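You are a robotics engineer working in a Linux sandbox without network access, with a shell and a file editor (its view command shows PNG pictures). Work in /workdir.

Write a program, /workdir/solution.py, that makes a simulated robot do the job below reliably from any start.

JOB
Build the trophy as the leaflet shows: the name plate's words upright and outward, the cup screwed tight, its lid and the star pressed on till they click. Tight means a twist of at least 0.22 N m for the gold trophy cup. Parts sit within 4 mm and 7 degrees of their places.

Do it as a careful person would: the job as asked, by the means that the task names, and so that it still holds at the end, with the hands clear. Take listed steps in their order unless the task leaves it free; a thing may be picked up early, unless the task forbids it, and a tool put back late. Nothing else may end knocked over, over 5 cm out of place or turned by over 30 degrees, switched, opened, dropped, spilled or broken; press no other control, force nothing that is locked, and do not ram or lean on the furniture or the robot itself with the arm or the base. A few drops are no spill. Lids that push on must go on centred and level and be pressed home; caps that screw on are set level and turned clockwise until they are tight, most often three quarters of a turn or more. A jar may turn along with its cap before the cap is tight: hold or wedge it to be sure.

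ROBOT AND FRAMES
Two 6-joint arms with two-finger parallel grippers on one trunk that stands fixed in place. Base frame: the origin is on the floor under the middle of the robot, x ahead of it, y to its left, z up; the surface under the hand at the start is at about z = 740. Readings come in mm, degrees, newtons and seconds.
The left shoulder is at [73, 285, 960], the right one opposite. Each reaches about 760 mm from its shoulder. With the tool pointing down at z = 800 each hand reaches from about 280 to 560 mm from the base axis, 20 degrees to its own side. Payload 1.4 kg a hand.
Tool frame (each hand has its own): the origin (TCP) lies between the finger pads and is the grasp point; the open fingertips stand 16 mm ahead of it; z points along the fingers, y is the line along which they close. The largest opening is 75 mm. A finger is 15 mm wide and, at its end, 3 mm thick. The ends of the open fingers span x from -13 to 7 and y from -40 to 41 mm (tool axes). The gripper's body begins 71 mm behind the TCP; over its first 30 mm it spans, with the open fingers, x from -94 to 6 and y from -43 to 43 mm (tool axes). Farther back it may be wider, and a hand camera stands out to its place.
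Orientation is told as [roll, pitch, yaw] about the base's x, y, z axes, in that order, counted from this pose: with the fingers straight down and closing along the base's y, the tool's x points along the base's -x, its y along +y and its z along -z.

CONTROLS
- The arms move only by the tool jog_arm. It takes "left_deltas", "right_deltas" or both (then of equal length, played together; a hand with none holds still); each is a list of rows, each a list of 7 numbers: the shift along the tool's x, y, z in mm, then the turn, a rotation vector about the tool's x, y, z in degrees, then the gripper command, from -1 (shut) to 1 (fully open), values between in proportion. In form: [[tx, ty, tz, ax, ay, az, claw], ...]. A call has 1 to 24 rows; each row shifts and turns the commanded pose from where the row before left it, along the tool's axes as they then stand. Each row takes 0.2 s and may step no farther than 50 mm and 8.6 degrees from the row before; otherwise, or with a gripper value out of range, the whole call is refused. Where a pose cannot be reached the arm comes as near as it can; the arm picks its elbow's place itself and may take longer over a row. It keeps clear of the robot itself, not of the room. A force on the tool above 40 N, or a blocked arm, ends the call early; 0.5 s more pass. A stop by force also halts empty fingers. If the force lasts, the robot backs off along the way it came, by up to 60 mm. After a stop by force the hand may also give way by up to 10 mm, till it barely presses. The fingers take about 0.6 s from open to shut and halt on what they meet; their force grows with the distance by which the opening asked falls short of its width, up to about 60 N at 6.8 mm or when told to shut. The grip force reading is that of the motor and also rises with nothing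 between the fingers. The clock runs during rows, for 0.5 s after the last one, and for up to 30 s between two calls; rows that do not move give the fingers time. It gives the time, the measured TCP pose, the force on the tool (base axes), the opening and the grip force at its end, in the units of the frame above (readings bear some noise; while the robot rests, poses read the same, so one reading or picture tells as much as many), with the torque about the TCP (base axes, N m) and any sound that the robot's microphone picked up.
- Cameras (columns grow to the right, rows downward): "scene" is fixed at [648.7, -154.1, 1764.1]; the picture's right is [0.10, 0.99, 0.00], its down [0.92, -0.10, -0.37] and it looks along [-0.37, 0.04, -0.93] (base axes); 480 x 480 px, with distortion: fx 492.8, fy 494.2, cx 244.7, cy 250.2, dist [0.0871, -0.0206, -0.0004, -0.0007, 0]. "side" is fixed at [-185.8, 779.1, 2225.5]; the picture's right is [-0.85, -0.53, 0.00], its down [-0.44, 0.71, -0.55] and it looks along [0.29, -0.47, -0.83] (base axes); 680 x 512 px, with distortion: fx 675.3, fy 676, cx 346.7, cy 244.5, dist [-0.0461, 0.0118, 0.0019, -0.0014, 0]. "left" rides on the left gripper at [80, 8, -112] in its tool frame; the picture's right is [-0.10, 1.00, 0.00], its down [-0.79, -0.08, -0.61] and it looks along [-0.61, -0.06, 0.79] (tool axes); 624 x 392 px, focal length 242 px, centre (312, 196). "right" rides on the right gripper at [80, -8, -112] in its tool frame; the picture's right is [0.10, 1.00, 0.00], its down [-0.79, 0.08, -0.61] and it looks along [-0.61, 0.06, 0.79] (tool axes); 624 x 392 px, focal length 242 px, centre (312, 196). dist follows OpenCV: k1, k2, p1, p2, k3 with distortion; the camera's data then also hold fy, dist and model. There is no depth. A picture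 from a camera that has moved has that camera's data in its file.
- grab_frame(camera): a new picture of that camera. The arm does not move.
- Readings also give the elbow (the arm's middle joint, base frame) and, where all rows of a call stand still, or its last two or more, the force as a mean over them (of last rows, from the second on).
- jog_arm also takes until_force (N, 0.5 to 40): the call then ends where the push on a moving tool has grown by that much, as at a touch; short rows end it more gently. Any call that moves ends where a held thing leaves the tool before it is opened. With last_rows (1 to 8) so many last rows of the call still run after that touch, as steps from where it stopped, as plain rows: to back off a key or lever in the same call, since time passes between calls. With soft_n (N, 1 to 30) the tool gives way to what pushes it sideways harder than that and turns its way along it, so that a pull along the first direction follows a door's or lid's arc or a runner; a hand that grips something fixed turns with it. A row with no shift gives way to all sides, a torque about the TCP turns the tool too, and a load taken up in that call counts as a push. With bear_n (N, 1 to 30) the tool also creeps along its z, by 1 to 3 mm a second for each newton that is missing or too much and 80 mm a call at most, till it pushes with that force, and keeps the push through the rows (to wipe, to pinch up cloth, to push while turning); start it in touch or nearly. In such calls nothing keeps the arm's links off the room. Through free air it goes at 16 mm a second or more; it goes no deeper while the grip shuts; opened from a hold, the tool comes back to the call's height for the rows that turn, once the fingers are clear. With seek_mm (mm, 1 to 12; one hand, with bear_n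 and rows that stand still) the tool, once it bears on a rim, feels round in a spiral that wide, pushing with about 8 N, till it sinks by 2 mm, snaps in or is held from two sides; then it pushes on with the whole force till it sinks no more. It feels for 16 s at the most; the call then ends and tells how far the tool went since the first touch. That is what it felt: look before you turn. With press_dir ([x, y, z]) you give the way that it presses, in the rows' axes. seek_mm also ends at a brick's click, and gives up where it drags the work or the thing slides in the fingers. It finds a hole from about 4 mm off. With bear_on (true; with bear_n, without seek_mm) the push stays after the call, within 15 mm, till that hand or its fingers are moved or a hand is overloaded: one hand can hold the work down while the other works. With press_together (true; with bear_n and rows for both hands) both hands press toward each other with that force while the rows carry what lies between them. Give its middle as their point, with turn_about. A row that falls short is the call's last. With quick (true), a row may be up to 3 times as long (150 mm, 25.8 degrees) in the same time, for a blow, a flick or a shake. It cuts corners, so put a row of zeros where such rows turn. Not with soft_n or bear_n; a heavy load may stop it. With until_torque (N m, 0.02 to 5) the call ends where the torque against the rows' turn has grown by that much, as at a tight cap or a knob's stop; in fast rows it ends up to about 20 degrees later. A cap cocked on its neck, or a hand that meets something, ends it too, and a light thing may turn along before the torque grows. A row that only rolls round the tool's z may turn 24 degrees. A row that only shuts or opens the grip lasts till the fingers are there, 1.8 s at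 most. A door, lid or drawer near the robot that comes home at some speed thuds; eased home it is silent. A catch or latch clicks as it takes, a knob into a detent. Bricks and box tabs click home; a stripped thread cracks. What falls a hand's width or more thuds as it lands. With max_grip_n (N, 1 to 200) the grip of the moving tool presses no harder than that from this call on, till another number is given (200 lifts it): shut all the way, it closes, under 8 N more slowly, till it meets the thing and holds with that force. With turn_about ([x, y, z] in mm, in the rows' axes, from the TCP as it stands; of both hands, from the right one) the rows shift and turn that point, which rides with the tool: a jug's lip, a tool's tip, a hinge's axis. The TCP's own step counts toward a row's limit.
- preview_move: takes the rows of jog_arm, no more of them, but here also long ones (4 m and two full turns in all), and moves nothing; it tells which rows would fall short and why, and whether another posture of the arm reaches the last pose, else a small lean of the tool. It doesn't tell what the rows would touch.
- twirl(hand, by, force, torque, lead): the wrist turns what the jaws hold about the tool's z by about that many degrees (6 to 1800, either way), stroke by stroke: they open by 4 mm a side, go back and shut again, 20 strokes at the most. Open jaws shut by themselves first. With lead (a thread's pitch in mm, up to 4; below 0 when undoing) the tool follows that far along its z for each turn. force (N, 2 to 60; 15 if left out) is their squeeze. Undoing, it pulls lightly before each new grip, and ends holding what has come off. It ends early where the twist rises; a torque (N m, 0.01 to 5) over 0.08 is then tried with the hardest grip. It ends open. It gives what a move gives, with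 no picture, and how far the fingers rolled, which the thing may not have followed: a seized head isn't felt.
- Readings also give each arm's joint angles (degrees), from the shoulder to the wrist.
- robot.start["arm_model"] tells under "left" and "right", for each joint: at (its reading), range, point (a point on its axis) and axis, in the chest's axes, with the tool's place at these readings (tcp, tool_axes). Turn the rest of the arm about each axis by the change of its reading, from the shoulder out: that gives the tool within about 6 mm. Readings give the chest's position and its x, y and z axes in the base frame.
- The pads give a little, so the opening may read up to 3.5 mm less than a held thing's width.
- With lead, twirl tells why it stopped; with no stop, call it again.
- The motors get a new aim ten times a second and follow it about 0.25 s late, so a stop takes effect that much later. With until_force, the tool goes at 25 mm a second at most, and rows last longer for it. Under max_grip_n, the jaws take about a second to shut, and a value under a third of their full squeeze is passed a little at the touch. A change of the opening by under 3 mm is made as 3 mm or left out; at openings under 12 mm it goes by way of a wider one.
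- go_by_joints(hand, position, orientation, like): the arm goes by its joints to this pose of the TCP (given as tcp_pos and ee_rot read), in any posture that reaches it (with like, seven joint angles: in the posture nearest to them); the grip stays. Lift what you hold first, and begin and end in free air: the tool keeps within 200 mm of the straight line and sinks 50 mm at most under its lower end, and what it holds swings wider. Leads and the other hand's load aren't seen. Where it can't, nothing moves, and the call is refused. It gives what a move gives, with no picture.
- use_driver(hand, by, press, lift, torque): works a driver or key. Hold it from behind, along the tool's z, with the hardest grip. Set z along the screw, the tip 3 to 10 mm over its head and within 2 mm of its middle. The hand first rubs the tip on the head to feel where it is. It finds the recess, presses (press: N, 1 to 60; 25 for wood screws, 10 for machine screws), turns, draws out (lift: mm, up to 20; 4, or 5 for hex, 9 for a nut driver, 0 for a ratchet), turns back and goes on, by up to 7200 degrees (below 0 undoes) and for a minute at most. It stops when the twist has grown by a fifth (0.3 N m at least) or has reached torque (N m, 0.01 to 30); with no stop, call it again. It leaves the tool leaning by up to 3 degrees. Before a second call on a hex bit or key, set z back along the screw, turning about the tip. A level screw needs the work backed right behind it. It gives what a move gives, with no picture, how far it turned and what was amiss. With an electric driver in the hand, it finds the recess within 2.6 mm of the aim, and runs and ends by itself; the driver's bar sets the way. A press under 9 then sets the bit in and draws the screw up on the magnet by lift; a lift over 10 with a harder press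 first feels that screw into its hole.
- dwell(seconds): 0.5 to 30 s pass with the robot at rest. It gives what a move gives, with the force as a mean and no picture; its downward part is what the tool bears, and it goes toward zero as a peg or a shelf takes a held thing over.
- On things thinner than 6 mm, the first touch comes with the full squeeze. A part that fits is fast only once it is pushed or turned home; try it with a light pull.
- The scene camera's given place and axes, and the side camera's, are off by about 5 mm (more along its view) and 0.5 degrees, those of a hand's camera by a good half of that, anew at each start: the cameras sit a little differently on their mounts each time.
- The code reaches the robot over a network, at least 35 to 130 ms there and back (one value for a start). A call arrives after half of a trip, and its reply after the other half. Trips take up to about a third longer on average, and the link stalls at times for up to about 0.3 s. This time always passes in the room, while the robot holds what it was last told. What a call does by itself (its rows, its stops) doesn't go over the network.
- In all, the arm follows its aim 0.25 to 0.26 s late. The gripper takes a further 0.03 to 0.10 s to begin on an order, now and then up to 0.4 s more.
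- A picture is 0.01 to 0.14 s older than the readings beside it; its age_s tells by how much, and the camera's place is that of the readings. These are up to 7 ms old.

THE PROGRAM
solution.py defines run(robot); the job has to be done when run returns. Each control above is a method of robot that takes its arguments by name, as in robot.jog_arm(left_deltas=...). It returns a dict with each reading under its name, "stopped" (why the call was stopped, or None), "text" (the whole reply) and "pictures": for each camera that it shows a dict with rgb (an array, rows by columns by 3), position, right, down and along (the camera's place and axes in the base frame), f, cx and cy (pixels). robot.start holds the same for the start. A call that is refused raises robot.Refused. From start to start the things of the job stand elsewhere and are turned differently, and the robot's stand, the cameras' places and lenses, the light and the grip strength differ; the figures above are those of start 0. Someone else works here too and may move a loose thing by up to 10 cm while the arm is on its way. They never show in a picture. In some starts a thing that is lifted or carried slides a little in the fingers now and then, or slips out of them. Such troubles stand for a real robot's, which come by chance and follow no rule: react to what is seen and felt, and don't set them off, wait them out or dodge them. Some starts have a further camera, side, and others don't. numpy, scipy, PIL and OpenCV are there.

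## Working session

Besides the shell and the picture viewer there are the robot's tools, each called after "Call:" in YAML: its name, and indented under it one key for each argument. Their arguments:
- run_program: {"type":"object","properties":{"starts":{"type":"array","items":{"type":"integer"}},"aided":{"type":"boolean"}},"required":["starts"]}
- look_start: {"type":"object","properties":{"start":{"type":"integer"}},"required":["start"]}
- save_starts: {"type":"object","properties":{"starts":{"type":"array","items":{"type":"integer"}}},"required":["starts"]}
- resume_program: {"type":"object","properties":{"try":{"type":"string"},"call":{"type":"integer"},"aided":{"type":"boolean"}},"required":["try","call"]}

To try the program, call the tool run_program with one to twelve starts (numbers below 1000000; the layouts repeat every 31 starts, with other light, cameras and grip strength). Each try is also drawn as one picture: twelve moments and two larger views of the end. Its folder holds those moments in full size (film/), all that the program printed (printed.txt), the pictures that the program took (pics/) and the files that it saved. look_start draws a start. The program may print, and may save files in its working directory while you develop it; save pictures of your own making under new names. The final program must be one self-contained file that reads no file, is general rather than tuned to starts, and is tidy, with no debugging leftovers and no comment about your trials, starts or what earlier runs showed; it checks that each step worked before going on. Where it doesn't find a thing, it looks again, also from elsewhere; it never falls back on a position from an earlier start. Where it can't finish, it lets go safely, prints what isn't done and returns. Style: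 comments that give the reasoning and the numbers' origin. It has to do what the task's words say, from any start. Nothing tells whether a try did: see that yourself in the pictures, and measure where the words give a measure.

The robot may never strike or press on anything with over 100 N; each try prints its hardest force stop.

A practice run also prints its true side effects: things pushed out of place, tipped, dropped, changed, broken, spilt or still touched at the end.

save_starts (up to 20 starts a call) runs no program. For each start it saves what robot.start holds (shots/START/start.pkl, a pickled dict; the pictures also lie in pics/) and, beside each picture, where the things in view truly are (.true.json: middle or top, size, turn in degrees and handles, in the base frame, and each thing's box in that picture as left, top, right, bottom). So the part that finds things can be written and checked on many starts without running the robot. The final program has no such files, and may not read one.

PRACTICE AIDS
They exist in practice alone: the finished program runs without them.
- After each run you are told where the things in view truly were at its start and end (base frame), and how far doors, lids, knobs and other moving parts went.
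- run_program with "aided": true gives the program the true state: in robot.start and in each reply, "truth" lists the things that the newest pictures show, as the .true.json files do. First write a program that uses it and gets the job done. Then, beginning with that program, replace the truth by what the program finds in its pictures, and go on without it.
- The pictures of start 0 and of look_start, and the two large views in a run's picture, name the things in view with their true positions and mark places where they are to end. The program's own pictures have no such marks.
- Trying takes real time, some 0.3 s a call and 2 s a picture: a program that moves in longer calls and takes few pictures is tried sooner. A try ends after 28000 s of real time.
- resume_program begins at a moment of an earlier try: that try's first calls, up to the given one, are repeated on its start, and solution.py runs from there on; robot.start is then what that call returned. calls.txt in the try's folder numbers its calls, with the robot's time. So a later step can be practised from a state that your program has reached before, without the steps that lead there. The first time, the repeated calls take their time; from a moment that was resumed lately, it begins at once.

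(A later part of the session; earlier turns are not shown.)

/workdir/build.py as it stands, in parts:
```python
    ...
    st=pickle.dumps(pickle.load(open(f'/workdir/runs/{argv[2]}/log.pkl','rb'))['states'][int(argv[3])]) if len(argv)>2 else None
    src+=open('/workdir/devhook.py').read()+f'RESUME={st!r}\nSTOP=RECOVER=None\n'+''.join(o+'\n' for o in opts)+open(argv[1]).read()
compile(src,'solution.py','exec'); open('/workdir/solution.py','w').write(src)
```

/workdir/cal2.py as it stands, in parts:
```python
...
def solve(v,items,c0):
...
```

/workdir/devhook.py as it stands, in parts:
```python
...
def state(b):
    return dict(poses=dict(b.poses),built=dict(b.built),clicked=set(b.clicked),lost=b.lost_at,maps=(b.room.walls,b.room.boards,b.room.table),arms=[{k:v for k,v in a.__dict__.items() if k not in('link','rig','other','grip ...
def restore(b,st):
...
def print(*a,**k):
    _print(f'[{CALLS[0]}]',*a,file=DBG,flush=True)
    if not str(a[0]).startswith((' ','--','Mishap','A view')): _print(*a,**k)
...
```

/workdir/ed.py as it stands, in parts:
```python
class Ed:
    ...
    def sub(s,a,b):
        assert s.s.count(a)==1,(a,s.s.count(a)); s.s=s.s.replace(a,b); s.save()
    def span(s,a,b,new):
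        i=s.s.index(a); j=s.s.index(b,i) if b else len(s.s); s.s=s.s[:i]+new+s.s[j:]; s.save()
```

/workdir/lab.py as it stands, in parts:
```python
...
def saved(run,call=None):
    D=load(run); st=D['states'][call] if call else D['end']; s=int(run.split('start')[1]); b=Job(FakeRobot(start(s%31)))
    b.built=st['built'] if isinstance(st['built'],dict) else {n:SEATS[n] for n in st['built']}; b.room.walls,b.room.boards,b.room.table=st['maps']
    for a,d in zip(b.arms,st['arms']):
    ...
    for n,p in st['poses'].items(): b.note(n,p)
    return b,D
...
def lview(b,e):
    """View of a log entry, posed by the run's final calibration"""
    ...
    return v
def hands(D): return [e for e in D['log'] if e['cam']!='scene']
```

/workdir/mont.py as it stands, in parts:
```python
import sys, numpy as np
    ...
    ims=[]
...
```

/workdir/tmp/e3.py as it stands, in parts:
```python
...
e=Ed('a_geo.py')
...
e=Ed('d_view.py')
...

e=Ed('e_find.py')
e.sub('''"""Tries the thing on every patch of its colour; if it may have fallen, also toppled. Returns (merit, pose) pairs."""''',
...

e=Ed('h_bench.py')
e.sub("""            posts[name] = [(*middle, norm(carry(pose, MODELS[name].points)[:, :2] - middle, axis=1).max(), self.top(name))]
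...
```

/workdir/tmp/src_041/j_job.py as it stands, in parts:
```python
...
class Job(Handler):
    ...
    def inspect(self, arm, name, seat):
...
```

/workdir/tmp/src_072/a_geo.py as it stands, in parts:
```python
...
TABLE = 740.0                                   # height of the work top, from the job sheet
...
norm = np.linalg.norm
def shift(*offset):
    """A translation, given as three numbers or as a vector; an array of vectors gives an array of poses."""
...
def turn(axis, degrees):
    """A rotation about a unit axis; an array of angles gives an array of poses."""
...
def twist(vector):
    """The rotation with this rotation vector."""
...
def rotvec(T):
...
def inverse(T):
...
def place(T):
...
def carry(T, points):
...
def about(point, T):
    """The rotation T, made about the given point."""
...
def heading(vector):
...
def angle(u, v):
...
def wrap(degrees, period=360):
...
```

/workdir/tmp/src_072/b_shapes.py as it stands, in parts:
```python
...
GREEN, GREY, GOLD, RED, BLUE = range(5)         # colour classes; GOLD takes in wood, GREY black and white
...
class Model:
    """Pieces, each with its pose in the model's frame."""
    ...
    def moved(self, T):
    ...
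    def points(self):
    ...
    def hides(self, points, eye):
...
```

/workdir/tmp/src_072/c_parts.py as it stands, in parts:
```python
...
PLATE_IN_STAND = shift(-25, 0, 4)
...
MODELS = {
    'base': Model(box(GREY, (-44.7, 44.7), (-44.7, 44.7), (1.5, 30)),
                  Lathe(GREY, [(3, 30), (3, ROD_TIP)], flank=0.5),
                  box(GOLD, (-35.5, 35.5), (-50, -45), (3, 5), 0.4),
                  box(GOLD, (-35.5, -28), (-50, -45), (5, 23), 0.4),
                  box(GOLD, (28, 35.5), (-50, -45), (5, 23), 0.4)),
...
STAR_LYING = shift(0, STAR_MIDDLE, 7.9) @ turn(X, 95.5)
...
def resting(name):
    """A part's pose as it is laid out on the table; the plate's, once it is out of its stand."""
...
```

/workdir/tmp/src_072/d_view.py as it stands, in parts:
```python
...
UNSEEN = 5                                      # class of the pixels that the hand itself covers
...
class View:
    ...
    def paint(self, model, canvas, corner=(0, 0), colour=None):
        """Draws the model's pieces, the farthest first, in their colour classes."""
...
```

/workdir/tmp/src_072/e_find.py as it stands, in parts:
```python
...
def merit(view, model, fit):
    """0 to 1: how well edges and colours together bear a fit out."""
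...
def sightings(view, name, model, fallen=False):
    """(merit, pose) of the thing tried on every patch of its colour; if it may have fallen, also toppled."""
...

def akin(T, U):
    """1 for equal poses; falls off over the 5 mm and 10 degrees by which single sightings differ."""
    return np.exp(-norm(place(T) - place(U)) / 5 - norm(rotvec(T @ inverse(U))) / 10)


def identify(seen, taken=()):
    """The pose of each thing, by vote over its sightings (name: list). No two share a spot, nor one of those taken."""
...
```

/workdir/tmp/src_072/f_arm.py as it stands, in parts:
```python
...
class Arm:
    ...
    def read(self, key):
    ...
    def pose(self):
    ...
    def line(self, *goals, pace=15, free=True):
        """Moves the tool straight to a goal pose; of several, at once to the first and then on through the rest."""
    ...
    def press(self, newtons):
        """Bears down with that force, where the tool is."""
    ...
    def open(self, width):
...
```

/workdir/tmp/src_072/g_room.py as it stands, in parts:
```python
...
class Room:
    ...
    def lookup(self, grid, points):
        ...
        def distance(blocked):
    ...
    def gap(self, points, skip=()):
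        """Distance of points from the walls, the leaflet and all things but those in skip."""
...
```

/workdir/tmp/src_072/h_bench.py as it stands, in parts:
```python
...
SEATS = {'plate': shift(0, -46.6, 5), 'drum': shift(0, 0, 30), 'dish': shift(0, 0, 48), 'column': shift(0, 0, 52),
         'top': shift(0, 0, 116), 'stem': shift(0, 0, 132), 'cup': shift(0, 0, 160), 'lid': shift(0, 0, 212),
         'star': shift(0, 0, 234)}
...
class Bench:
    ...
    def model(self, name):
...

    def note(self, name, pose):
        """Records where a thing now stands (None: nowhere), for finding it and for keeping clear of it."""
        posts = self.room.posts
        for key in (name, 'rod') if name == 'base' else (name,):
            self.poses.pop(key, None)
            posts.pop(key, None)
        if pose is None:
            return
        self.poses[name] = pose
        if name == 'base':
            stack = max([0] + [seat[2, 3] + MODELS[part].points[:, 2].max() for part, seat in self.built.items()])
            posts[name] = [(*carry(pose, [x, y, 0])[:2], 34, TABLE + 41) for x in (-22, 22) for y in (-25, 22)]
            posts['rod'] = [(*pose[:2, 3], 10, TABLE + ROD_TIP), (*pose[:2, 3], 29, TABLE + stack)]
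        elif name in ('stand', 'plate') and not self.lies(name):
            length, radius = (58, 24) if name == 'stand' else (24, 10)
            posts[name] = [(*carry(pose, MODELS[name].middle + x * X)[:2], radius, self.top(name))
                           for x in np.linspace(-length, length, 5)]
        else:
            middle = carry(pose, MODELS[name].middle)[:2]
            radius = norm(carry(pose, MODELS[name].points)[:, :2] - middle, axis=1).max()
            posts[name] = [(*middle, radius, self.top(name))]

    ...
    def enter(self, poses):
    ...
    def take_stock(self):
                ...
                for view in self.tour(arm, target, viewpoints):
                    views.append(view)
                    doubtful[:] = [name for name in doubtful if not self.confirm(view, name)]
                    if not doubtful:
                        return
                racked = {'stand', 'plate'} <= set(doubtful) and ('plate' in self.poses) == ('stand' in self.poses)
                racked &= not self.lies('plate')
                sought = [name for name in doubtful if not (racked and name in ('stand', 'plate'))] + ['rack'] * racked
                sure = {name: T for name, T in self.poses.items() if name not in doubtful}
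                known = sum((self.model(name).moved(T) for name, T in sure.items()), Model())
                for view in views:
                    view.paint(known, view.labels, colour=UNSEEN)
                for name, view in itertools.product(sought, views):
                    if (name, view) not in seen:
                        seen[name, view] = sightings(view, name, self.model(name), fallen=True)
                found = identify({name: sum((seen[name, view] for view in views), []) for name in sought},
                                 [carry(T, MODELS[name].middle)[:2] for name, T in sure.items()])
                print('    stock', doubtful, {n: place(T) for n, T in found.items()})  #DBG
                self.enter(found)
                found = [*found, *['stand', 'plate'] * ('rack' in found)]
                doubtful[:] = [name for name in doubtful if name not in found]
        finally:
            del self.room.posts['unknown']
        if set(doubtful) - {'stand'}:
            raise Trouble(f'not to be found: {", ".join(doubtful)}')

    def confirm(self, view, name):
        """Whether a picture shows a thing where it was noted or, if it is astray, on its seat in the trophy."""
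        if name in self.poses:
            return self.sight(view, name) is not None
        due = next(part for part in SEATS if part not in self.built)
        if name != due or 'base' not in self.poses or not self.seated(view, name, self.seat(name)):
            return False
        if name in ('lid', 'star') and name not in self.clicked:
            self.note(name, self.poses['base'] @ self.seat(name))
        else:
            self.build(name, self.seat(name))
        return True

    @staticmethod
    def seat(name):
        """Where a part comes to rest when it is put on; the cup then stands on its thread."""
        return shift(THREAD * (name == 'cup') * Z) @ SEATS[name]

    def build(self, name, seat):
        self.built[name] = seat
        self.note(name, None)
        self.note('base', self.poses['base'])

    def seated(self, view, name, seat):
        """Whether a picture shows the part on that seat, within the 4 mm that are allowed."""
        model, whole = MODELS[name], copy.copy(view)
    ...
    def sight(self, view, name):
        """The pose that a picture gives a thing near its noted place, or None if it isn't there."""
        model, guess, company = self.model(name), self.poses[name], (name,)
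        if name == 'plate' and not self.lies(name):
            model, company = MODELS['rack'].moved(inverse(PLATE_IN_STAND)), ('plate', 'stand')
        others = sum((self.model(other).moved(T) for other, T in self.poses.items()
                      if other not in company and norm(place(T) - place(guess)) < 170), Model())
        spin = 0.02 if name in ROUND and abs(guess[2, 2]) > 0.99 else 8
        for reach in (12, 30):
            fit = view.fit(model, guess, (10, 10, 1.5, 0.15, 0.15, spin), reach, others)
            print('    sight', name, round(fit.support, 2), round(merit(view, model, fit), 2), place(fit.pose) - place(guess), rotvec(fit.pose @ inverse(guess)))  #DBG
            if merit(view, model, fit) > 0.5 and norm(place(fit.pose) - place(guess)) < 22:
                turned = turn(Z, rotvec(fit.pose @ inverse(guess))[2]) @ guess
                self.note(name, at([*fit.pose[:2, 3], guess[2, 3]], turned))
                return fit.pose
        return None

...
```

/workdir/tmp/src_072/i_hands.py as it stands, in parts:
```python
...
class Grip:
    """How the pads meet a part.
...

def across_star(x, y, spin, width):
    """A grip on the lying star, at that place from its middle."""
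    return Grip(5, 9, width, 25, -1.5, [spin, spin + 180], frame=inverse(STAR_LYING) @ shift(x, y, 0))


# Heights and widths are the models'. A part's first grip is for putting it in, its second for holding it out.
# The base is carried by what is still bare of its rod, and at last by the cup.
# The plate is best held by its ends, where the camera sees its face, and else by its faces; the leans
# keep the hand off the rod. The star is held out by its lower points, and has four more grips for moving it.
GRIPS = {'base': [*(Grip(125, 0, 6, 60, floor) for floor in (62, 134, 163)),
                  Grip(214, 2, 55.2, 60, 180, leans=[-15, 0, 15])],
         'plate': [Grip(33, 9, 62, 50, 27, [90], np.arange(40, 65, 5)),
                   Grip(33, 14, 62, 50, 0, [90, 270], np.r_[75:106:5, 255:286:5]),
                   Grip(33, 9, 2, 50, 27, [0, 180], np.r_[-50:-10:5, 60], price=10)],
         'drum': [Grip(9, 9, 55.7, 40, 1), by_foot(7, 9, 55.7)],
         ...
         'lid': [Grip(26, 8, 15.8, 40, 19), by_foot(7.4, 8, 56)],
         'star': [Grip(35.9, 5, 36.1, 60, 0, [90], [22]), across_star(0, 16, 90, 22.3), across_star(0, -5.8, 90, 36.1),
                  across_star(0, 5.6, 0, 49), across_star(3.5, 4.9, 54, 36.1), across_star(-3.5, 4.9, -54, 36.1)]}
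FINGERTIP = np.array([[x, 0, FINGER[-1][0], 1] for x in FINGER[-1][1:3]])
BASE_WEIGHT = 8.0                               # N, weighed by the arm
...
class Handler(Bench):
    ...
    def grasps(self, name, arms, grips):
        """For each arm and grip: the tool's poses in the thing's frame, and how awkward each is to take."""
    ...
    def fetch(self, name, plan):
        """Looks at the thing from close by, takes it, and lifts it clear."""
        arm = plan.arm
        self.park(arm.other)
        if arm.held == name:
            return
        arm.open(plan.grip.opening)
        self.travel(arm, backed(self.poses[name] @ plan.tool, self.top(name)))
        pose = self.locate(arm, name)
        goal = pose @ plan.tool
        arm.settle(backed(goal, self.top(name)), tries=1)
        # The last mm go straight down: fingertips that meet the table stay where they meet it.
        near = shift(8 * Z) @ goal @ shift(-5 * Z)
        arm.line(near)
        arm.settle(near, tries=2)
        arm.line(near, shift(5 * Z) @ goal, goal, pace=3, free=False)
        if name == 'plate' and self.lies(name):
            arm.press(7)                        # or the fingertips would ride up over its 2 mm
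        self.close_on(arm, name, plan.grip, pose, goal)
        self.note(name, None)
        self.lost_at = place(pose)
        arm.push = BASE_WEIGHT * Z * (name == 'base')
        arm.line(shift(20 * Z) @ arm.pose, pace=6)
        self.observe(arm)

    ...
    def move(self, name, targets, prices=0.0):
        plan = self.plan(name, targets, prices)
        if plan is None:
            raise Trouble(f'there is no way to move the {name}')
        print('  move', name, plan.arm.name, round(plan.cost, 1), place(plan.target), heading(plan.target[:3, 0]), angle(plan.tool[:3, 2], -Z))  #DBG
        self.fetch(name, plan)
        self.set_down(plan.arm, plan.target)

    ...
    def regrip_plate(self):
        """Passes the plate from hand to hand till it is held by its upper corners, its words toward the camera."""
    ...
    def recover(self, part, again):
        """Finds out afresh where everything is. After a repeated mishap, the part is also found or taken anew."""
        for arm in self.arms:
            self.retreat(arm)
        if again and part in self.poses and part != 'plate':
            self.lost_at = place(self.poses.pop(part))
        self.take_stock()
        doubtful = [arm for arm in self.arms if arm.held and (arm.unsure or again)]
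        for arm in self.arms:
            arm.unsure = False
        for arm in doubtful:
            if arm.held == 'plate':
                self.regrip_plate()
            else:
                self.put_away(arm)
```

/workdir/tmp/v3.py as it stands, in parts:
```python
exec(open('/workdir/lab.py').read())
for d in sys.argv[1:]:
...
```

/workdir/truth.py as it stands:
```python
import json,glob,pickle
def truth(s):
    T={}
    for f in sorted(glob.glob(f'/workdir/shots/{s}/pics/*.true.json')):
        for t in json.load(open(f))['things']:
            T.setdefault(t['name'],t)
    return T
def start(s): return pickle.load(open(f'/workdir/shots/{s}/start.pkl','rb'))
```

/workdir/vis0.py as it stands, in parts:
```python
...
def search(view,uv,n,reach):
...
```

View /workdir/tmp/o.png

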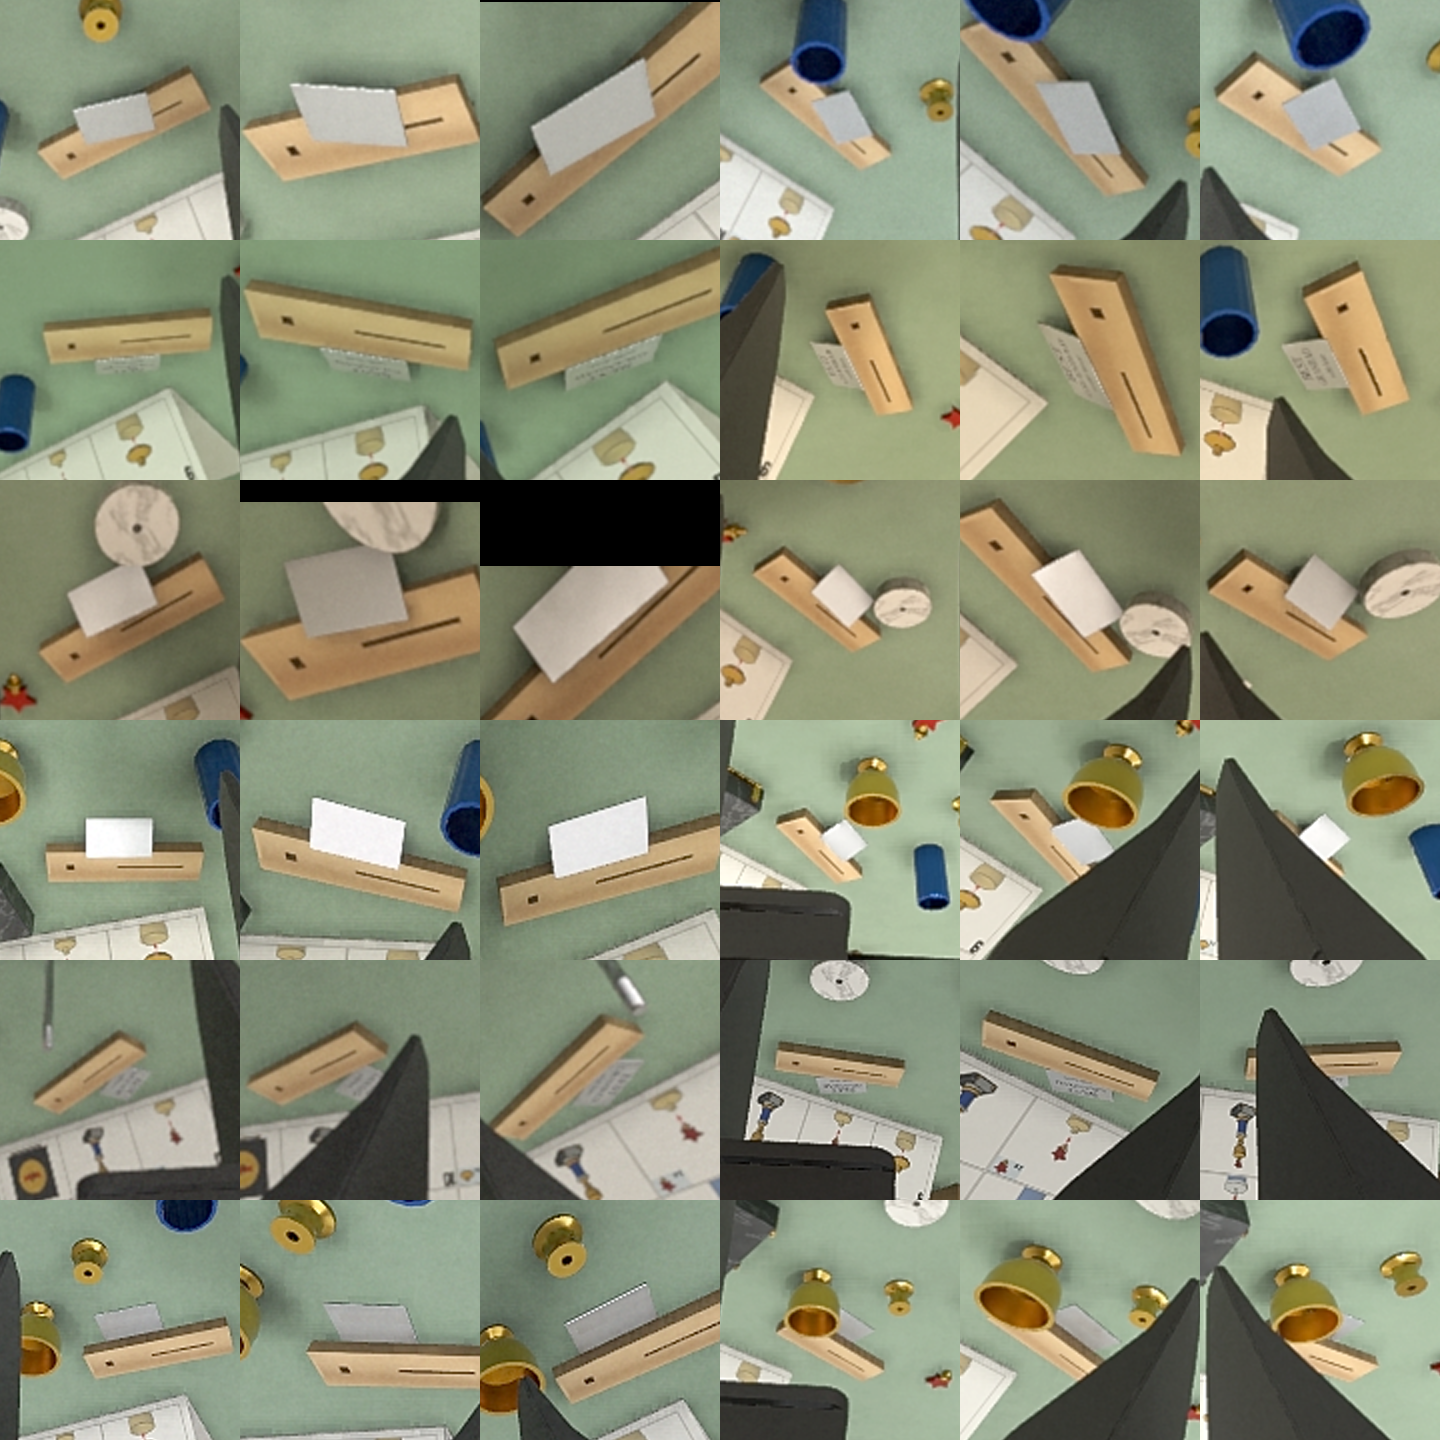

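```bash
cd /workdir && cat > tmp/w21.py <<'EOF'
import sys; sys.path.insert(0,'/workdir')
from lab import *
import lab
def fit_together(views, model, guess, cover, verbose=False):
    spread=np.array([10,10,10,10,10,10.])
    T=guess
    for reach in (12,6,3):
        middle=carry(T,model.middle)
        H=np.diag(1/np.array([20,20,20,20,20,20.])**2); g=np.zeros(6); ms=[]
        for view in views:
            fit=view.fit(model,T,spread,reach,cover)
            m=merit(view,model,fit); ms.append(m)
            if m>0.5:
                ray=middle-place(view.pose)
                S=np.linalg.inv(fit.information+1e-4*np.eye(6))+np.diag([1.5,1.5,1.5,1,1,1])**2
                S[:3,:3]+=0.04**2*np.outer(ray,ray)
                W=np.linalg.inv(S)*m**4*2
                d=np.r_[carry(fit.pose,model.middle)-middle,rotvec(fit.pose@inverse(T))]
                H+=W; g+=W@d
        step=np.linalg.solve(H,g)
        T=shift(step[:3])@about(middle,twist(step[3:]))@T
        if verbose: print('     ',np.round(ms,2),step)
    return T,ms
for s in map(int,sys.argv[2:]):
    b,D=saved(f'{sys.argv[1]}_start{s}')
    es=hands(D)[-6:]
    tt={t['name']:t for e in D['log'] for t in e['g'].get('truth',[])}
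    t,ts=tt['silver name plate'],tt['parts stand']
    views=[lview(b,e) for e in es]
    for v in views[:3]:
        if b.sight(v,'stand') is not None: break
    off=place(b.poses['stand'])[:2]-ts['centre'][:2]
    sure=b.poses
    known=sum((b.model(n).moved(T) for n,T in sure.items() if n!='stand'),Model())
    stand=MODELS['stand'].moved(b.poses['stand'])
    for v in views:
        v.paint(known,v.labels,colour=UNSEEN)
        drawn=v.paint(stand,np.zeros_like(v.labels),colour=1)
        v.labels[(drawn>0)&(v.labels==GOLD)]=UNSEEN
    t0=time.time()
    for n in (3,6):
        seen=[sightings(v,'plate',MODELS['plate'],True) for v in views[:n]]
        found=identify({'plate':sum(seen,[])},[carry(T,MODELS[k].middle)[:2] for k,T in sure.items() if k!='stand'])
        print(s,n,'truth',t['centre'],t['yaw'],abs(t['tilt']-90),'|',[[round(m,2) for m,T in x if norm(carry(T,MODELS['plate'].middle)[:2]-t['centre'][:2])<40] for x in seen])
        if found:
            T,ms=fit_together(views[:n],MODELS['plate'],found['plate'],stand+known)
            print('    err',carry(T,MODELS['plate'].middle)-t['centre']-np.r_[off,0],'yaw',round(wrap(heading(T[:3,0])-t['yaw'],180),1),'tilt',round(min(angle(T[:3,1],Z),angle(T[:3,1],-Z)),1),np.round(ms,2),round(time.time()-t0,1))
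EOF
python tmp/w21.py 074 0 1 2 3 4 5 6 8 9 10 11 12 2>&1 | sed 's/np.float64//g'
```

```text
    sight stand 0.77 0.62 [-3.26  1.25 -0.18] [-0.01 -0.01 -0.21]
0 3 truth [450.0, 77.0, 755.0] -110.0 0 | [[(0.91)], [(0.89)], [(0.9)]]
    err [-0.65  0.52  0.87] yaw -0.2 tilt 0.6 [0.91 0.89 0.9 ] 0.4
0 6 truth [450.0, 77.0, 755.0] -110.0 0 | [[(0.91)], [(0.89)], [(0.9)], [(0.85)], [(0.88)], [(0.89)]]
    err [0.45 0.44 0.84] yaw -0.4 tilt 0.6 [0.91 0.9  0.9  0.85 0.89 0.9 ] 1.3
    sight stand 0.95 0.75 [-1.31  0.29  0.28] [-0.01 -0.01 -0.14]
1 3 truth [519.0, 11.0, 749.0] -122.0 23 | [[(0.52)], [(0.5)], [(0.53)]]
1 6 truth [519.0, 11.0, 749.0] -122.0 23 | [[(0.52)], [(0.5)], [(0.53)], [(0.59)], [(0.49)], [(0.62)]]
    err [ 0.89 -0.72 -1.24] yaw 0.1 tilt 23.0 [0.82 0.87 0.85 0.85 0.77 0.87] 1.1
    sight stand 0.77 0.62 [-0.86  0.33  0.75] [-0.01 -0.01  0.02]
2 3 truth [467.0, 78.0, 755.0] -128.0 0 | [[(0.9)], [(0.89)], [(0.88)]]
    err [ 1.06 -1.14 -1.4 ] yaw 1.2 tilt 0.6 [0.9  0.89 0.9 ] 0.5
2 6 truth [467.0, 78.0, 755.0] -128.0 0 | [[(0.9)], [(0.89)], [(0.88)], [(0.41)], [(0.88)], [(0.87)]]
    err [-0.11 -0.1   1.36] yaw 1.0 tilt 0.8 [0.9  0.89 0.89 0.86 0.88 0.88] 1.4
    sight stand 0.9 0.71 [-1.41 -0.44 -0.08] [-0.   -0.02  0.05]
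3 3 truth [707.0, 73.0, 741.0] -50.0 0 | [[(0.74)], [(0.71)], [(0.63)]]
    err [-28.91   8.21  20.9 ] yaw 2.1 tilt 7.0 [0.75 0.67 0.69] 0.3
3 6 truth [707.0, 73.0, 741.0] -50.0 0 | [[(0.74)], [(0.71)], [(0.63)], [], [], []]
    err [-8.41 -0.46  5.29] yaw 2.3 tilt 2.0 [0.81 0.81 0.82 0.   0.83 0.  ] 0.9
    sight stand 0.77 0.63 [-1.54 -0.96 -0.07] [-0.01 -0.01 -0.3 ]
4 3 truth [425.0, 129.0, 752.0] -92.0 33 | [[(0.66)], [(0.71)], [(0.83)]]
    err [ 1.18 -0.49 -1.35] yaw -0.5 tilt 29.9 [0.93 0.94 0.94] 0.5
4 6 truth [425.0, 129.0, 752.0] -92.0 33 | [[(0.66)], [(0.71)], [(0.83)], [(0.61)], [(0.56)], [(0.73)]]
    err [ 1.44 -0.28 -0.09] yaw 0.1 tilt 32.3 [0.93 0.94 0.94 0.91 0.93 0.92] 1.4
    sight stand 0.75 0.62 [-3.52  0.5   0.63] [-0.   -0.01 -0.15]
5 3 truth [575.0, 221.0, 749.0] -104.0 24 | [[(0.71)], [(0.7)], [(0.66)]]
    err [ 0.07 -0.03 -0.1 ] yaw -0.4 tilt 22.7 [0.92 0.94 0.95] 0.4
5 6 truth [575.0, 221.0, 749.0] -104.0 24 | [[(0.71)], [(0.7)], [(0.66)], [], [(0.54)], [(0.72)]]
    err [ 0.35 -0.05 -0.1 ] yaw -0.2 tilt 22.7 [0.92 0.94 0.95 0.   0.83 0.87] 1.2
    sight stand 0.81 0.62 [-3.12 -0.68  0.56] [ 0.01 -0.02  0.23]
6 3 truth [569.0, -63.0, 755.0] -52.0 0 | [[(0.85)], [(0.85)], [(0.84)]]
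    err [-0.97 -0.13  1.71] yaw 0.3 tilt 2.0 [0.87 0.86 0.86] 0.4
6 6 truth [569.0, -63.0, 755.0] -52.0 0 | [[(0.85)], [(0.85)], [(0.84)], [(0.62)], [(0.53)], [(0.88)]]
    err [-0.71  0.3   1.  ] yaw 0.4 tilt 2.0 [0.87 0.86 0.86 0.86 0.91 0.9 ] 1.2
    sight stand 0.87 0.64 [-1.86 -0.47  0.19] [ 0.01 -0.01 -0.23]
8 3 truth [576.0, -23.0, 755.0] -44.0 0 | [[(0.83)], [(0.85)], [(0.83)]]
    err [ 16.51   3.32 -14.  ] yaw -0.0 tilt 0.0 [0. 0. 0.] 0.2
8 6 truth [576.0, -23.0, 755.0] -44.0 0 | [[(0.83)], [(0.85)], [(0.83)], [(0.84)], [(0.85)], [(0.58)]]
    err [-0.34 -0.33 -0.32] yaw 0.8 tilt 0.4 [0.83 0.86 0.84 0.88 0.87 0.88] 1.1
    sight stand 0.9 0.68 [-1.94 -1.56 -0.12] [-0.01 -0.   -0.19]
9 3 truth [668.0, 11.0, 755.0] -75.0 0 | [[(0.47)], [(0.84)], [(0.85)]]
    err [-1.74  1.8   1.54] yaw 1.5 tilt 1.8 [0.82 0.83 0.91] 0.3
9 6 truth [668.0, 11.0, 755.0] -75.0 0 | [[(0.47)], [(0.84)], [(0.85)], [(0.73)], [(0.83)], [(0.82)]]
    err [0.38 1.85 0.47] yaw -0.2 tilt 0.6 [0.81 0.85 0.9  0.9  0.88 0.84] 0.9
    sight stand 0.98 0.75 [-2.83  0.47  0.37] [-0.   -0.01 -0.4 ]
10 3 truth [590.0, 147.0, 741.0] -93.0 0 | [[(0.9)], [(0.89)], [(0.9)]]
    err [ 2.89 -2.62 -2.35] yaw 0.8 tilt 0.3 [0.89 0.9  0.9 ] 0.4
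10 6 truth [590.0, 147.0, 741.0] -93.0 0 | [[(0.9)], [(0.89)], [(0.9)], [], [(0.84)], []]
    err [-0.11 -1.43  1.24] yaw 0.9 tilt 0.6 [0.89 0.89 0.9  0.86 0.85 0.76] 1.0
    sight stand 0.86 0.65 [-1.36  0.1   0.49] [-0.01 -0.01 -0.16]
11 3 truth [460.0, 201.0, 755.0] -106.0 0 | [[(0.89)], [(0.87)], [(0.88)]]
    err [-0.76 -0.56  0.76] yaw -1.2 tilt 0.7 [0.89 0.88 0.9 ] 0.5
11 6 truth [460.0, 201.0, 755.0] -106.0 0 | [[(0.89)], [(0.87)], [(0.88)], [(0.65)], [(0.56)], [(0.54)]]
    err [-0.52 -0.53  1.24] yaw -1.3 tilt 0.4 [0.89 0.88 0.91 0.84 0.82 0.86] 1.2
    sight stand 0.77 0.61 [-2.49 -0.29  0.46] [-0.01 -0.02 -0.29]
12 3 truth [570.0, 120.0, 755.0] -48.0 0 | [[(0.79)], [(0.59)], [(0.82)]]
    err [-0.77 -0.54 -0.44] yaw -0.1 tilt 1.4 [0.83 0.89 0.83] 0.4
12 6 truth [570.0, 120.0, 755.0] -48.0 0 | [[(0.79)], [(0.59)], [(0.82)], [], [(0.8)], [(0.8)]]
    err [-0.42 -0.74 -0.59] yaw 0.1 tilt 1.2 [0.83 0.89 0.83 0.7  0.83 0.84] 1.1
```

```bash
cd /workdir && cat ed.py && PYTHONPATH=. python - <<'EOF'
from ed import Ed
help(Ed) if False else None
import inspect; print(inspect.getsource(Ed))
EOF
grep -n "GRIPS" src/*.py devhook.py lab.py | cut -c1-190
```

```text
class Ed:
    def __init__(s,f): s.f='/workdir/src/'+f if '/' not in f else f; s.s=open(s.f).read()
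    def save(s): open(s.f,'w').write(s.s)
    def sub(s,a,b):
        assert s.s.count(a)==1,(a,s.s.count(a)); s.s=s.s.replace(a,b); s.save()
    def span(s,a,b,new):
        i=s.s.index(a); j=s.s.index(b,i) if b else len(s.s); s.s=s.s[:i]+new+s.s[j:]; s.save()
class Ed:
    def __init__(s,f): s.f='/workdir/src/'+f if '/' not in f else f; s.s=open(s.f).read()
    def save(s): open(s.f,'w').write(s.s)
    def sub(s,a,b):
        assert s.s.count(a)==1,(a,s.s.count(a)); s.s=s.s.replace(a,b); s.save()
    def span(s,a,b,new):
        i=s.s.index(a); j=s.s.index(b,i) if b else len(s.s); s.s=s.s[:i]+new+s.s[j:]; s.save()

src/i_hands.py:51:GRIPS = {'base': [*(Grip(125, 0, 6, 60, floor) for floor in (62, 134, 163)),
src/i_hands.py:145:        grips = [GRIPS[name][len(set(self.built) & {'column', 'stem', 'cup'})]] if name == 'base' else GRIPS[name]
src/i_hands.py:264:        if grip is GRIPS['star'][0]:
src/i_hands.py:267:        elif name == 'plate' and grip in GRIPS[name][::2]:
src/i_hands.py:269:        elif name in TILTS and (grip is GRIPS[name][1] or self.lies(name)):
src/i_hands.py:294:        grasps = self.grasps(name, [giver], [giver.grip if giver.held else GRIPS[name][1]])
src/i_hands.py:298:                grasp = giver, grip, own, taking + crowding(giver, own, grip.width, take, GRIPS[name][0].opening)
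src/i_hands.py:308:        grip = GRIPS[name][0]
src/j_job.py:246:            grasps = self.grasps(name, arms, GRIPS[name][:1])
devhook.py:31:    return dict(poses=dict(b.poses),built=dict(b.built),clicked=set(b.clicked),lost=b.lost_at,maps=(b.room.walls,b.room.boards,b.room.table),arms=[{k:v for k,v in a.__dict__.it
devhook.py:35:        d=dict(d); a.rig.errors=d.pop('errors'); a.rig.mount=d.pop('mount'); gi=d.pop('gi',0); a.__dict__.update(d); a.grip=GRIPS[a.held][gi] if a.held else None
lab.py:67:        d=dict(d); a.rig.errors=d.pop('errors'); a.rig.mount=d.pop('mount'); gi=d.pop('gi',0); a.__dict__.update(d); a.grip=GRIPS[a.held][gi] if a.held else None
```

```bash
cd /workdir && PYTHONPATH=. python - <<'EOF'
from ed import Ed
e=Ed('e_find.py')
e.sub('''def akin(T, U):''','''def fit_together(views, model, T, others):
    """A thing's pose by several pictures together, free to rise and to tilt. T may lie inside the others."""
    for reach, cover in ((12, None), (6, others), (3, others)):
        middle = carry(T, model.middle)
        H, g = np.eye(6) / 20 ** 2, np.zeros(6)
        for view in views:
            fit = view.fit(model, T, [10] * 6, reach, cover)
            if (score := merit(view, model, fit)) > 0.5:
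                # To a fit's own doubt add the arm's, 1.5 mm and a degree, and the blur's 4 percent of the distance.
                ray = np.r_[middle - place(view.pose), 0, 0, 0]
                doubt = inverse(fit.information + 1e-4 * np.eye(6)) + np.diag([2.25] * 3 + [1] * 3)
                W = 2 * score ** 4 * inverse(doubt + 0.04 ** 2 * np.outer(ray, ray))
                H, g = H + W, g + W @ np.r_[carry(fit.pose, model.middle) - middle, rotvec(fit.pose @ inverse(T))]
        step = np.linalg.solve(H, g)
        T = shift(step[:3]) @ about(middle, twist(step[3:])) @ T
    return T


def akin(T, U):''')
e=Ed('h_bench.py')
e.sub('''    def note(self, name, pose):''','''    def raised(self, name):
        """Whether a thing is off the table: the plate in its slot, or a part that has fallen onto another thing."""
        return name in self.poses and carry(self.poses[name], MODELS[name].points)[:, 2].min() > TABLE + 3

    def neighbours(self, point, but):
        """The things that may hide something near that point."""
        return sum((self.model(name).moved(T) for name, T in self.poses.items()
                    if name not in but and norm(place(T) - point) < 170), Model())

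    def note(self, name, pose):''')
e.span('''                sure = {name: T for name, T in self.poses.items() if name not in doubtful}''','''                doubtful[:] = [name for name in doubtful if name not in found]''',
'''                found = self.search(views, sought, [name for name in self.poses if name not in doubtful], seen)
                print('    stock', doubtful, {n: place(self.poses.get(n, np.eye(4))) for n in found})  #DBG
                found += ['stand', 'plate'] * ('rack' in found)
''')
e.sub('''    def confirm(self, view, name):''','''    def search(self, views, sought, sure, seen):
        """Notes the sought things that the pictures show besides the sure ones, and returns their names.

        seen keeps each thing's sightings in each picture from one search to the next.
        """
        for view, name in itertools.product(views, sure):
            covered = view.paint(self.model(name).moved(self.poses[name]), np.zeros_like(view.labels)) > 0
            # A part may have come down on the stand, so there only the wood is left out of account.
            view.labels[covered & ((view.labels == GOLD) | (name != 'stand'))] = UNSEEN
        for name, view in itertools.product(sought, views):
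            if (name, view) not in seen:
                # What seems to lie well off the table is a picture in the leaflet.
                seen[name, view] = [(score, T) for score, T in sightings(view, name, self.model(name), fallen=True)
                                    if self.room.lookup(self.room.table, carry(T, MODELS[name].middle)) > -25]
        found = identify({name: sum((seen[name, view] for view in views), []) for name in sought},
                         [carry(self.poses[name], MODELS[name].middle)[:2] for name in sure if name != 'stand'])
        self.enter(found)
        for name in set(found) & set(SEATS):
            self.note(name, self.true_rest(views, name))
        return list(found)

    def true_rest(self, views, name):
        """A part that was found close to another thing may lie on it or lean on it, or be back in its slot."""
        model, flat = MODELS[name], self.poses[name]
        if self.room.gap(carry(flat, model.points), (name, 'unknown')).min() > 10:
            return flat
        others = self.neighbours(place(flat), (name,))

        def borne_out(T):
            fits = [view.fit(model, T, (3, 3, 1.5, 0.15, 0.15, 3), 6, others) for view in views]
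            return sum(merit(view, model, fit) ** 2 for view, fit in zip(views, fits))

        free, poses = fit_together(views, model, flat, others), [flat]
        if carry(free, model.middle)[2] > carry(flat, model.middle)[2] + 4:
            poses.append(free)
        if name == 'plate' and 'stand' in self.poses:
            poses.append(self.poses['stand'] @ PLATE_IN_STAND)
        print('    rests', [(carry(T, model.middle), round(angle(T[2, :3], flat[2, :3])), round(borne_out(T), 2)) for T in poses])  #DBG
        pose = max(poses, key=lambda T: borne_out(T) * (1.2 if T is flat else 1))
        if name == 'plate' and pose[2, 2] < 0.9:
            # Either long edge may count as the upper one, by whose ends it is taken: the freer one does.
            pose = max(pose, pose @ about(model.middle, turn(Y, 180)),
                       key=lambda T: self.room.gap(carry(T, [[-38, 0, 33], [38, 0, 33]]), (name, 'unknown')).min())
        return pose

    def confirm(self, view, name):''')
e.sub('''        others = sum((self.model(other).moved(T) for other, T in self.poses.items()
                      if other not in company and norm(place(T) - place(guess)) < 170), Model())
''','''        others = self.neighbours(place(guess), company)
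''')
e=Ed('i_hands.py')
e.span('''def across_star(''','''# Heights and widths are the models'.''','''def across_star(x, y, spin, width):
    """A grip on the lying star, at that place from its middle."""
    return Grip(5, 9, width, 25, -1.5, [spin, spin + 180], frame=inverse(STAR_LYING) @ shift(x, y, 0))


def across_plate(y, spin, width):
    """A grip on the lying plate, that far from its middle toward a long edge."""
    return Grip(1, 14, width, 50, -1.5, [spin, spin + 180], np.arange(-50, 51, 5),
                inverse(resting('plate')) @ shift(0, y, 0), 1)


''')
e.sub('''The star is held out by its lower points, and has four more grips for moving it.''','''The star is held out by its lower points.''')
e.sub('''across_star(0, 16, 90, 22.3), across_star(0, -5.8, 90, 36.1),
                  across_star(0, 5.6, 0, 49), across_star(3.5, 4.9, 54, 36.1), across_star(-3.5, 4.9, -54, 36.1)]}
''','''across_star(0, 16, 90, 22.3)]}
# Further grips, only for moving these two away from where they are hard to take.
SPARE_GRIPS = {'plate': [across_plate(0, 0, 38), *(across_plate(y, 90, 62) for y in (-12, 0, 12))],
               'star': [across_star(0, -5.8, 90, 36.1), across_star(0, 5.6, 0, 49),
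                        across_star(3.5, 4.9, 54, 36.1), across_star(-3.5, 4.9, -54, 36.1)]}
''')
e.sub('''    @staticmethod
    def company(name):
        """The obstacles that a hand has to come near in taking a thing."""
        return {'base': ('base', 'rod'), 'plate': ('plate', 'stand')}.get(name, (name,))
''','''    def company(self, name):
        """The obstacles that a hand has to come near in taking a thing."""
        return ('base', 'rod') if name == 'base' else (name, 'stand') if self.raised(name) else (name,)
''')
e.sub('''            arm.press(7)                        # or the fingertips would ride up over its 2 mm
''','''            # The fingertips have to reach past it, or else bear down, or they would ride up over its 2 mm.
            if self.raised(name):
                arm.line(goal := shift(-4 * Z) @ goal, pace=3, free=False)
            if not self.raised(name) or (arm.pose - goal)[2, 3] > 2:
                arm.press(7)
''')
e.sub('''        plan = self.plan(name, targets, prices)
        if plan is None:''','''        grasps = self.grasps(name, self.arms, GRIPS[name] + SPARE_GRIPS[name]) if name in SPARE_GRIPS else None
        plan = self.plan(name, targets, prices, grasps=grasps)
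        if plan is None:''')
e.sub('''        doubtful = [arm for arm in self.arms if arm.held and (arm.unsure or again)]''','''        doubtful = [arm for arm in self.arms if arm.held and (arm.unsure or again or arm.grip not in GRIPS[arm.held])]''')
e.sub('''            if arm.held == 'plate':
                self.regrip_plate()''','''            if arm.grip in GRIPS['plate']:
                self.regrip_plate()''')
e.sub('''if again and part in self.poses and part != 'plate':''','''if again and part in self.poses:''')
for f in ('/workdir/devhook.py','/workdir/lab.py'):
    s=open(f).read().replace("GRIPS[a.held].index(a.grip)","(GRIPS[a.held]+SPARE_GRIPS.get(a.held,[])).index(a.grip)").replace("GRIPS[a.held][gi]","(GRIPS[a.held]+SPARE_GRIPS.get(a.held,[]))[gi]"); open(f,'w').write(s)
EOF
cat > tmp/w22.py <<'EOF'
import sys; sys.path.insert(0,'/workdir')
from lab import *
for s in map(int,sys.argv[2:]):
  for n in (3,6):
    b,D=saved(f'{sys.argv[1]}_start{s}')
    es=hands(D)[-6:]
    tt={t['name']:t for e in D['log'] for t in e['g'].get('truth',[])}
    t,ts=tt['silver name plate'],tt['parts stand']
    views=[lview(b,e) for e in es]
    import io,contextlib
    with contextlib.redirect_stdout(io.StringIO()):
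      for v in views[:3]:
        if b.sight(v,'stand') is not None: break
    off=place(b.poses['stand'])[:2]-ts['centre'][:2]
    print(s,n,'truth',t['centre'],t['yaw'],abs(t['tilt']-90),'table',b.room.lookup(b.room.table,np.array(t['centre'])+np.r_[off,0]))
    if b.search(views[:n],['plate'],list(b.poses),{}):
        T=b.poses['plate']
        print('    err',carry(T,MODELS['plate'].middle)-t['centre']-np.r_[off,0],'yaw',round(wrap(heading(T[:3,0])-t['yaw'],180),1),'tilt',round(min(angle(T[:3,1],Z),angle(T[:3,1],-Z)),1),'up',T[2,2].round(2),b.raised('plate'))
        for i,gs in enumerate([GRIPS['plate'][1:2],SPARE_GRIPS['plate']]):
            print('    ',[(a.name[0],round(float(c.min()),1)) for a,g,tl,c in b.grasps('plate',b.arms,gs) if len(c)],end='')
        print()
        break
EOF
python tmp/w22.py 074 0 1 2 3 4 5 6 8 9 10 11 12 2>&1 | sed 's/np.float64//g;s/array//g'
```

```text
0 3 truth [450.0, 77.0, 755.0] -110.0 0 table 130.0
    rests [(([453.02,  67.62, 741.  ]), 0, (2.17)), (([444.32,  73.51, 755.88]), 1, (2.39)), (([460.87,  94.91, 763.  ]), 90, (0.74))]
    err [  8.04  -5.36 -14.  ] yaw -0.5 tilt 0.0 up 0.0 False
     []     [('l', 4.8), ('r', 3.3)]
1 3 truth [519.0, 11.0, 749.0] -122.0 23 table 73.937996
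1 6 truth [519.0, 11.0, 749.0] -122.0 23 table 73.937996
    rests [(([531.5 ,  12.56, 741.  ]), 0, (3.2)), (([526.3 ,  12.03, 747.81]), 23, (4.05)), (([509.51,  54.08, 763.  ]), 90, (0.89))]
    err [ 0.87 -0.75 -1.19] yaw 0.1 tilt 23.1 up -0.39 False
     []     [('l', 3.0), ('l', 1.1), ('l', 1.0), ('r', 5.0), ('r', 3.7), ('r', 4.5)]
2 3 truth [467.0, 78.0, 755.0] -128.0 0 table 181.78297
    rests [(([475.66,  75.44, 741.  ]), 0, (2.05)), (([466.78,  80.31, 753.58]), 1, (2.38)), (([487.69,  85.89, 763.  ]), 90, (0.88))]
    err [  9.97  -5.99 -14.  ] yaw 1.7 tilt 0.0 up -0.0 False
     []     [('l', 4.7), ('r', 4.9)]
3 3 truth [707.0, 73.0, 741.0] -50.0 0 table 43.937996
    rests [(([713.91,  75.56, 741.  ]), 0, (1.62)), (([685.35,  81.31, 759.41]), 6, (1.41)), (([659.63,  67.54, 763.  ]), 90, (0.38))]
    err [2.28 0.94 0.  ] yaw -3.9 tilt 0.0 up -0.0 False
     []     []
4 3 truth [425.0, 129.0, 752.0] -92.0 33 table 120.0
    rests [(([427.  , 126.15, 741.  ]), 0, (1.95)), (([419.29, 123.06, 751.28]), 34, (2.58)), (([445.44, 146.35, 763.  ]), 90, (0.43))]
    err [ 0.93 -0.31 -0.72] yaw -0.4 tilt 33.6 up 0.55 False
     [('l', 1.8), ('r', 1.7)]     [('l', 4.6), ('l', 2.6), ('r', 4.1), ('r', 3.0)]
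5 3 truth [575.0, 221.0, 749.0] -104.0 24 table 130.0
    rests [(([572.6 , 219.28, 741.  ]), 0, (1.8)), (([570.53, 219.69, 748.89]), 23, (2.64)), (([610.65, 240.95, 763.  ]), 90, (0.83))]
    err [ 0.08 -0.04 -0.11] yaw -0.4 tilt 22.7 up -0.39 False
     [('l', 0.3)]     [('l', 3.0), ('l', 2.2), ('l', 1.5)]
6 3 truth [569.0, -63.0, 755.0] -52.0 0 table 80.0
    rests [(([584.36, -58.33, 741.  ]), 0, (1.99)), (([566.58, -61.2 , 756.7 ]), 2, (2.22)), (([545.36, -46.24, 763.  ]), 90, (0.53))]
    err [ 16.83   2.74 -14.  ] yaw 0.2 tilt 0.0 up -0.0 False
     []     [('r', 2.5)]
8 3 truth [576.0, -23.0, 755.0] -44.0 0 table 110.0
    rests [(([583.33, -14.75, 741.  ]), 0, (0.0)), (([567.38, -18.26, 754.67]), 0, (2.14)), (([569.36,   6.46, 763.  ]), 90, (1.01))]
    err [ 0.55 -0.19 -0.33] yaw 0.8 tilt 0.3 up 0.0 True
     []     [('l', 1.1), ('r', 1.1), ('r', 1.1), ('r', 1.1)]
9 3 truth [668.0, 11.0, 755.0] -75.0 0 table 145.81398
    rests [(([695.64,   6.91, 741.  ]), 0, (1.78)), (([675.01,  11.17, 754.37]), 2, (2.11)), (([665.67,  14.86, 763.  ]), 90, (1.07))]
    err [ 21.96  -2.96 -14.  ] yaw 0.1 tilt 0.0 up 0.0 False
     []     []
10 3 truth [590.0, 147.0, 741.0] -93.0 0 table 147.87598
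    rests [(([592.46, 153.13, 741.  ]), 0, (2.34)), (([634.63, 196.77, 763.  ]), 90, (1.02))]
    err [ 0.67 -2.66  0.  ] yaw 0.7 tilt 0.0 up -0.0 False
     [('l', 3.0)]     [('l', 3.0), ('l', 3.6)]
11 3 truth [460.0, 201.0, 755.0] -106.0 0 table 205.90698
    rests [(([482.4 , 192.62, 741.  ]), 0, (2.1)), (([472.63, 195.17, 755.76]), 1, (2.31)), (([477.33, 225.4 , 763.  ]), 90, (0.73))]
    err [  9.01  -3.11 -14.  ] yaw -2.0 tilt 0.0 up 0.0 False
     []     [('r', 5.8)]
12 3 truth [570.0, 120.0, 755.0] -48.0 0 table 85.907
    rests [(([586.66, 119.78, 741.  ]), 0, (2.07)), (([570.4 , 121.22, 754.47]), 1, (2.1)), (([573.65, 158.9 , 763.  ]), 90, (0.82))]
    err [ 15.54  -1.98 -14.  ] yaw 0.7 tilt 0.0 up -0.0 False
     []     []
```

```bash
cd /workdir && PYTHONPATH=. python - <<'EOF'
from ed import Ed
e=Ed('h_bench.py')
e.sub('''        pose = max(poses, key=lambda T: borne_out(T) * (1.2 if T is flat else 1))
''','''        # The rest on the table is the likeliest, unless it would reach well in under another thing.
        buried = others.hides(carry(flat, 0.75 * model.points + 0.25 * model.middle), place(flat) + 1e4 * Z).any()
        pose = max(poses, key=lambda T: borne_out(T) * (1 if T is not flat else 0.7 if buried else 1.2))
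''')
EOF
python tmp/w22.py 074 0 1 2 3 4 5 6 8 9 10 11 12 2>&1 | sed 's/np.float64//g;s/array//g' | grep -v rests
```

```text
0 3 truth [450.0, 77.0, 755.0] -110.0 0 table 130.0
    err [-0.66  0.52  0.88] yaw -0.2 tilt 0.6 up -0.01 True
     [('l', 0.0), ('r', 0.8)]     [('l', 1.9), ('l', 1.0), ('l', 1.0), ('l', 1.0), ('r', 1.1), ('r', 1.9), ('r', 1.9), ('r', 1.8)]
1 3 truth [519.0, 11.0, 749.0] -122.0 23 table 73.937996
1 6 truth [519.0, 11.0, 749.0] -122.0 23 table 73.937996
    err [ 0.87 -0.75 -1.19] yaw 0.1 tilt 23.1 up -0.39 False
     []     [('l', 3.0), ('l', 1.1), ('l', 1.0), ('r', 5.0), ('r', 3.7), ('r', 4.5)]
2 3 truth [467.0, 78.0, 755.0] -128.0 0 table 181.78297
    err [ 1.09 -1.13 -1.42] yaw 1.3 tilt 0.7 up -0.01 True
     [('l', 0.0)]     [('l', 1.9), ('l', 1.0), ('l', 1.0), ('l', 1.0), ('r', 1.5)]
3 3 truth [707.0, 73.0, 741.0] -50.0 0 table 43.937996
    err [2.28 0.94 0.  ] yaw -3.9 tilt 0.0 up -0.0 False
     []     []
4 3 truth [425.0, 129.0, 752.0] -92.0 33 table 120.0
    err [ 0.93 -0.31 -0.72] yaw -0.4 tilt 33.6 up 0.55 False
     [('l', 1.8), ('r', 1.7)]     [('l', 4.6), ('l', 2.6), ('r', 4.1), ('r', 3.0)]
5 3 truth [575.0, 221.0, 749.0] -104.0 24 table 130.0
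    err [ 0.08 -0.04 -0.11] yaw -0.4 tilt 22.7 up -0.39 False
     [('l', 0.3)]     [('l', 3.0), ('l', 2.2), ('l', 1.5)]
6 3 truth [569.0, -63.0, 755.0] -52.0 0 table 80.0
    err [-0.95 -0.13  1.7 ] yaw 0.3 tilt 2.0 up 0.03 True
     []     [('l', 1.2), ('r', 1.1), ('r', 1.1), ('r', 1.1)]
8 3 truth [576.0, -23.0, 755.0] -44.0 0 table 110.0
    err [ 0.55 -0.19 -0.33] yaw 0.8 tilt 0.3 up 0.0 True
     []     [('l', 1.1), ('r', 1.1), ('r', 1.1), ('r', 1.1)]
9 3 truth [668.0, 11.0, 755.0] -75.0 0 table 145.81398
    err [ 1.32  1.31 -0.63] yaw 0.5 tilt 1.8 up 0.03 True
     []     [('r', 1.3)]
10 3 truth [590.0, 147.0, 741.0] -93.0 0 table 147.87598
    err [ 0.67 -2.66  0.  ] yaw 0.7 tilt 0.0 up -0.0 False
     [('l', 3.0)]     [('l', 3.0), ('l', 3.6)]
11 3 truth [460.0, 201.0, 755.0] -106.0 0 table 205.90698
    err [-0.75 -0.56  0.76] yaw -1.2 tilt 0.6 up -0.0 True
     [('l', 0.0)]     [('l', 2.0), ('l', 1.0), ('l', 1.0), ('l', 1.0), ('r', 1.4)]
12 3 truth [570.0, 120.0, 755.0] -48.0 0 table 85.907
    err [-0.72 -0.54 -0.53] yaw -0.1 tilt 1.3 up -0.02 True
     [('l', 0.8)]     [('l', 1.2), ('l', 1.9), ('l', 2.0), ('l', 1.8), ('r', 1.0), ('r', 1.0), ('r', 1.0)]
```

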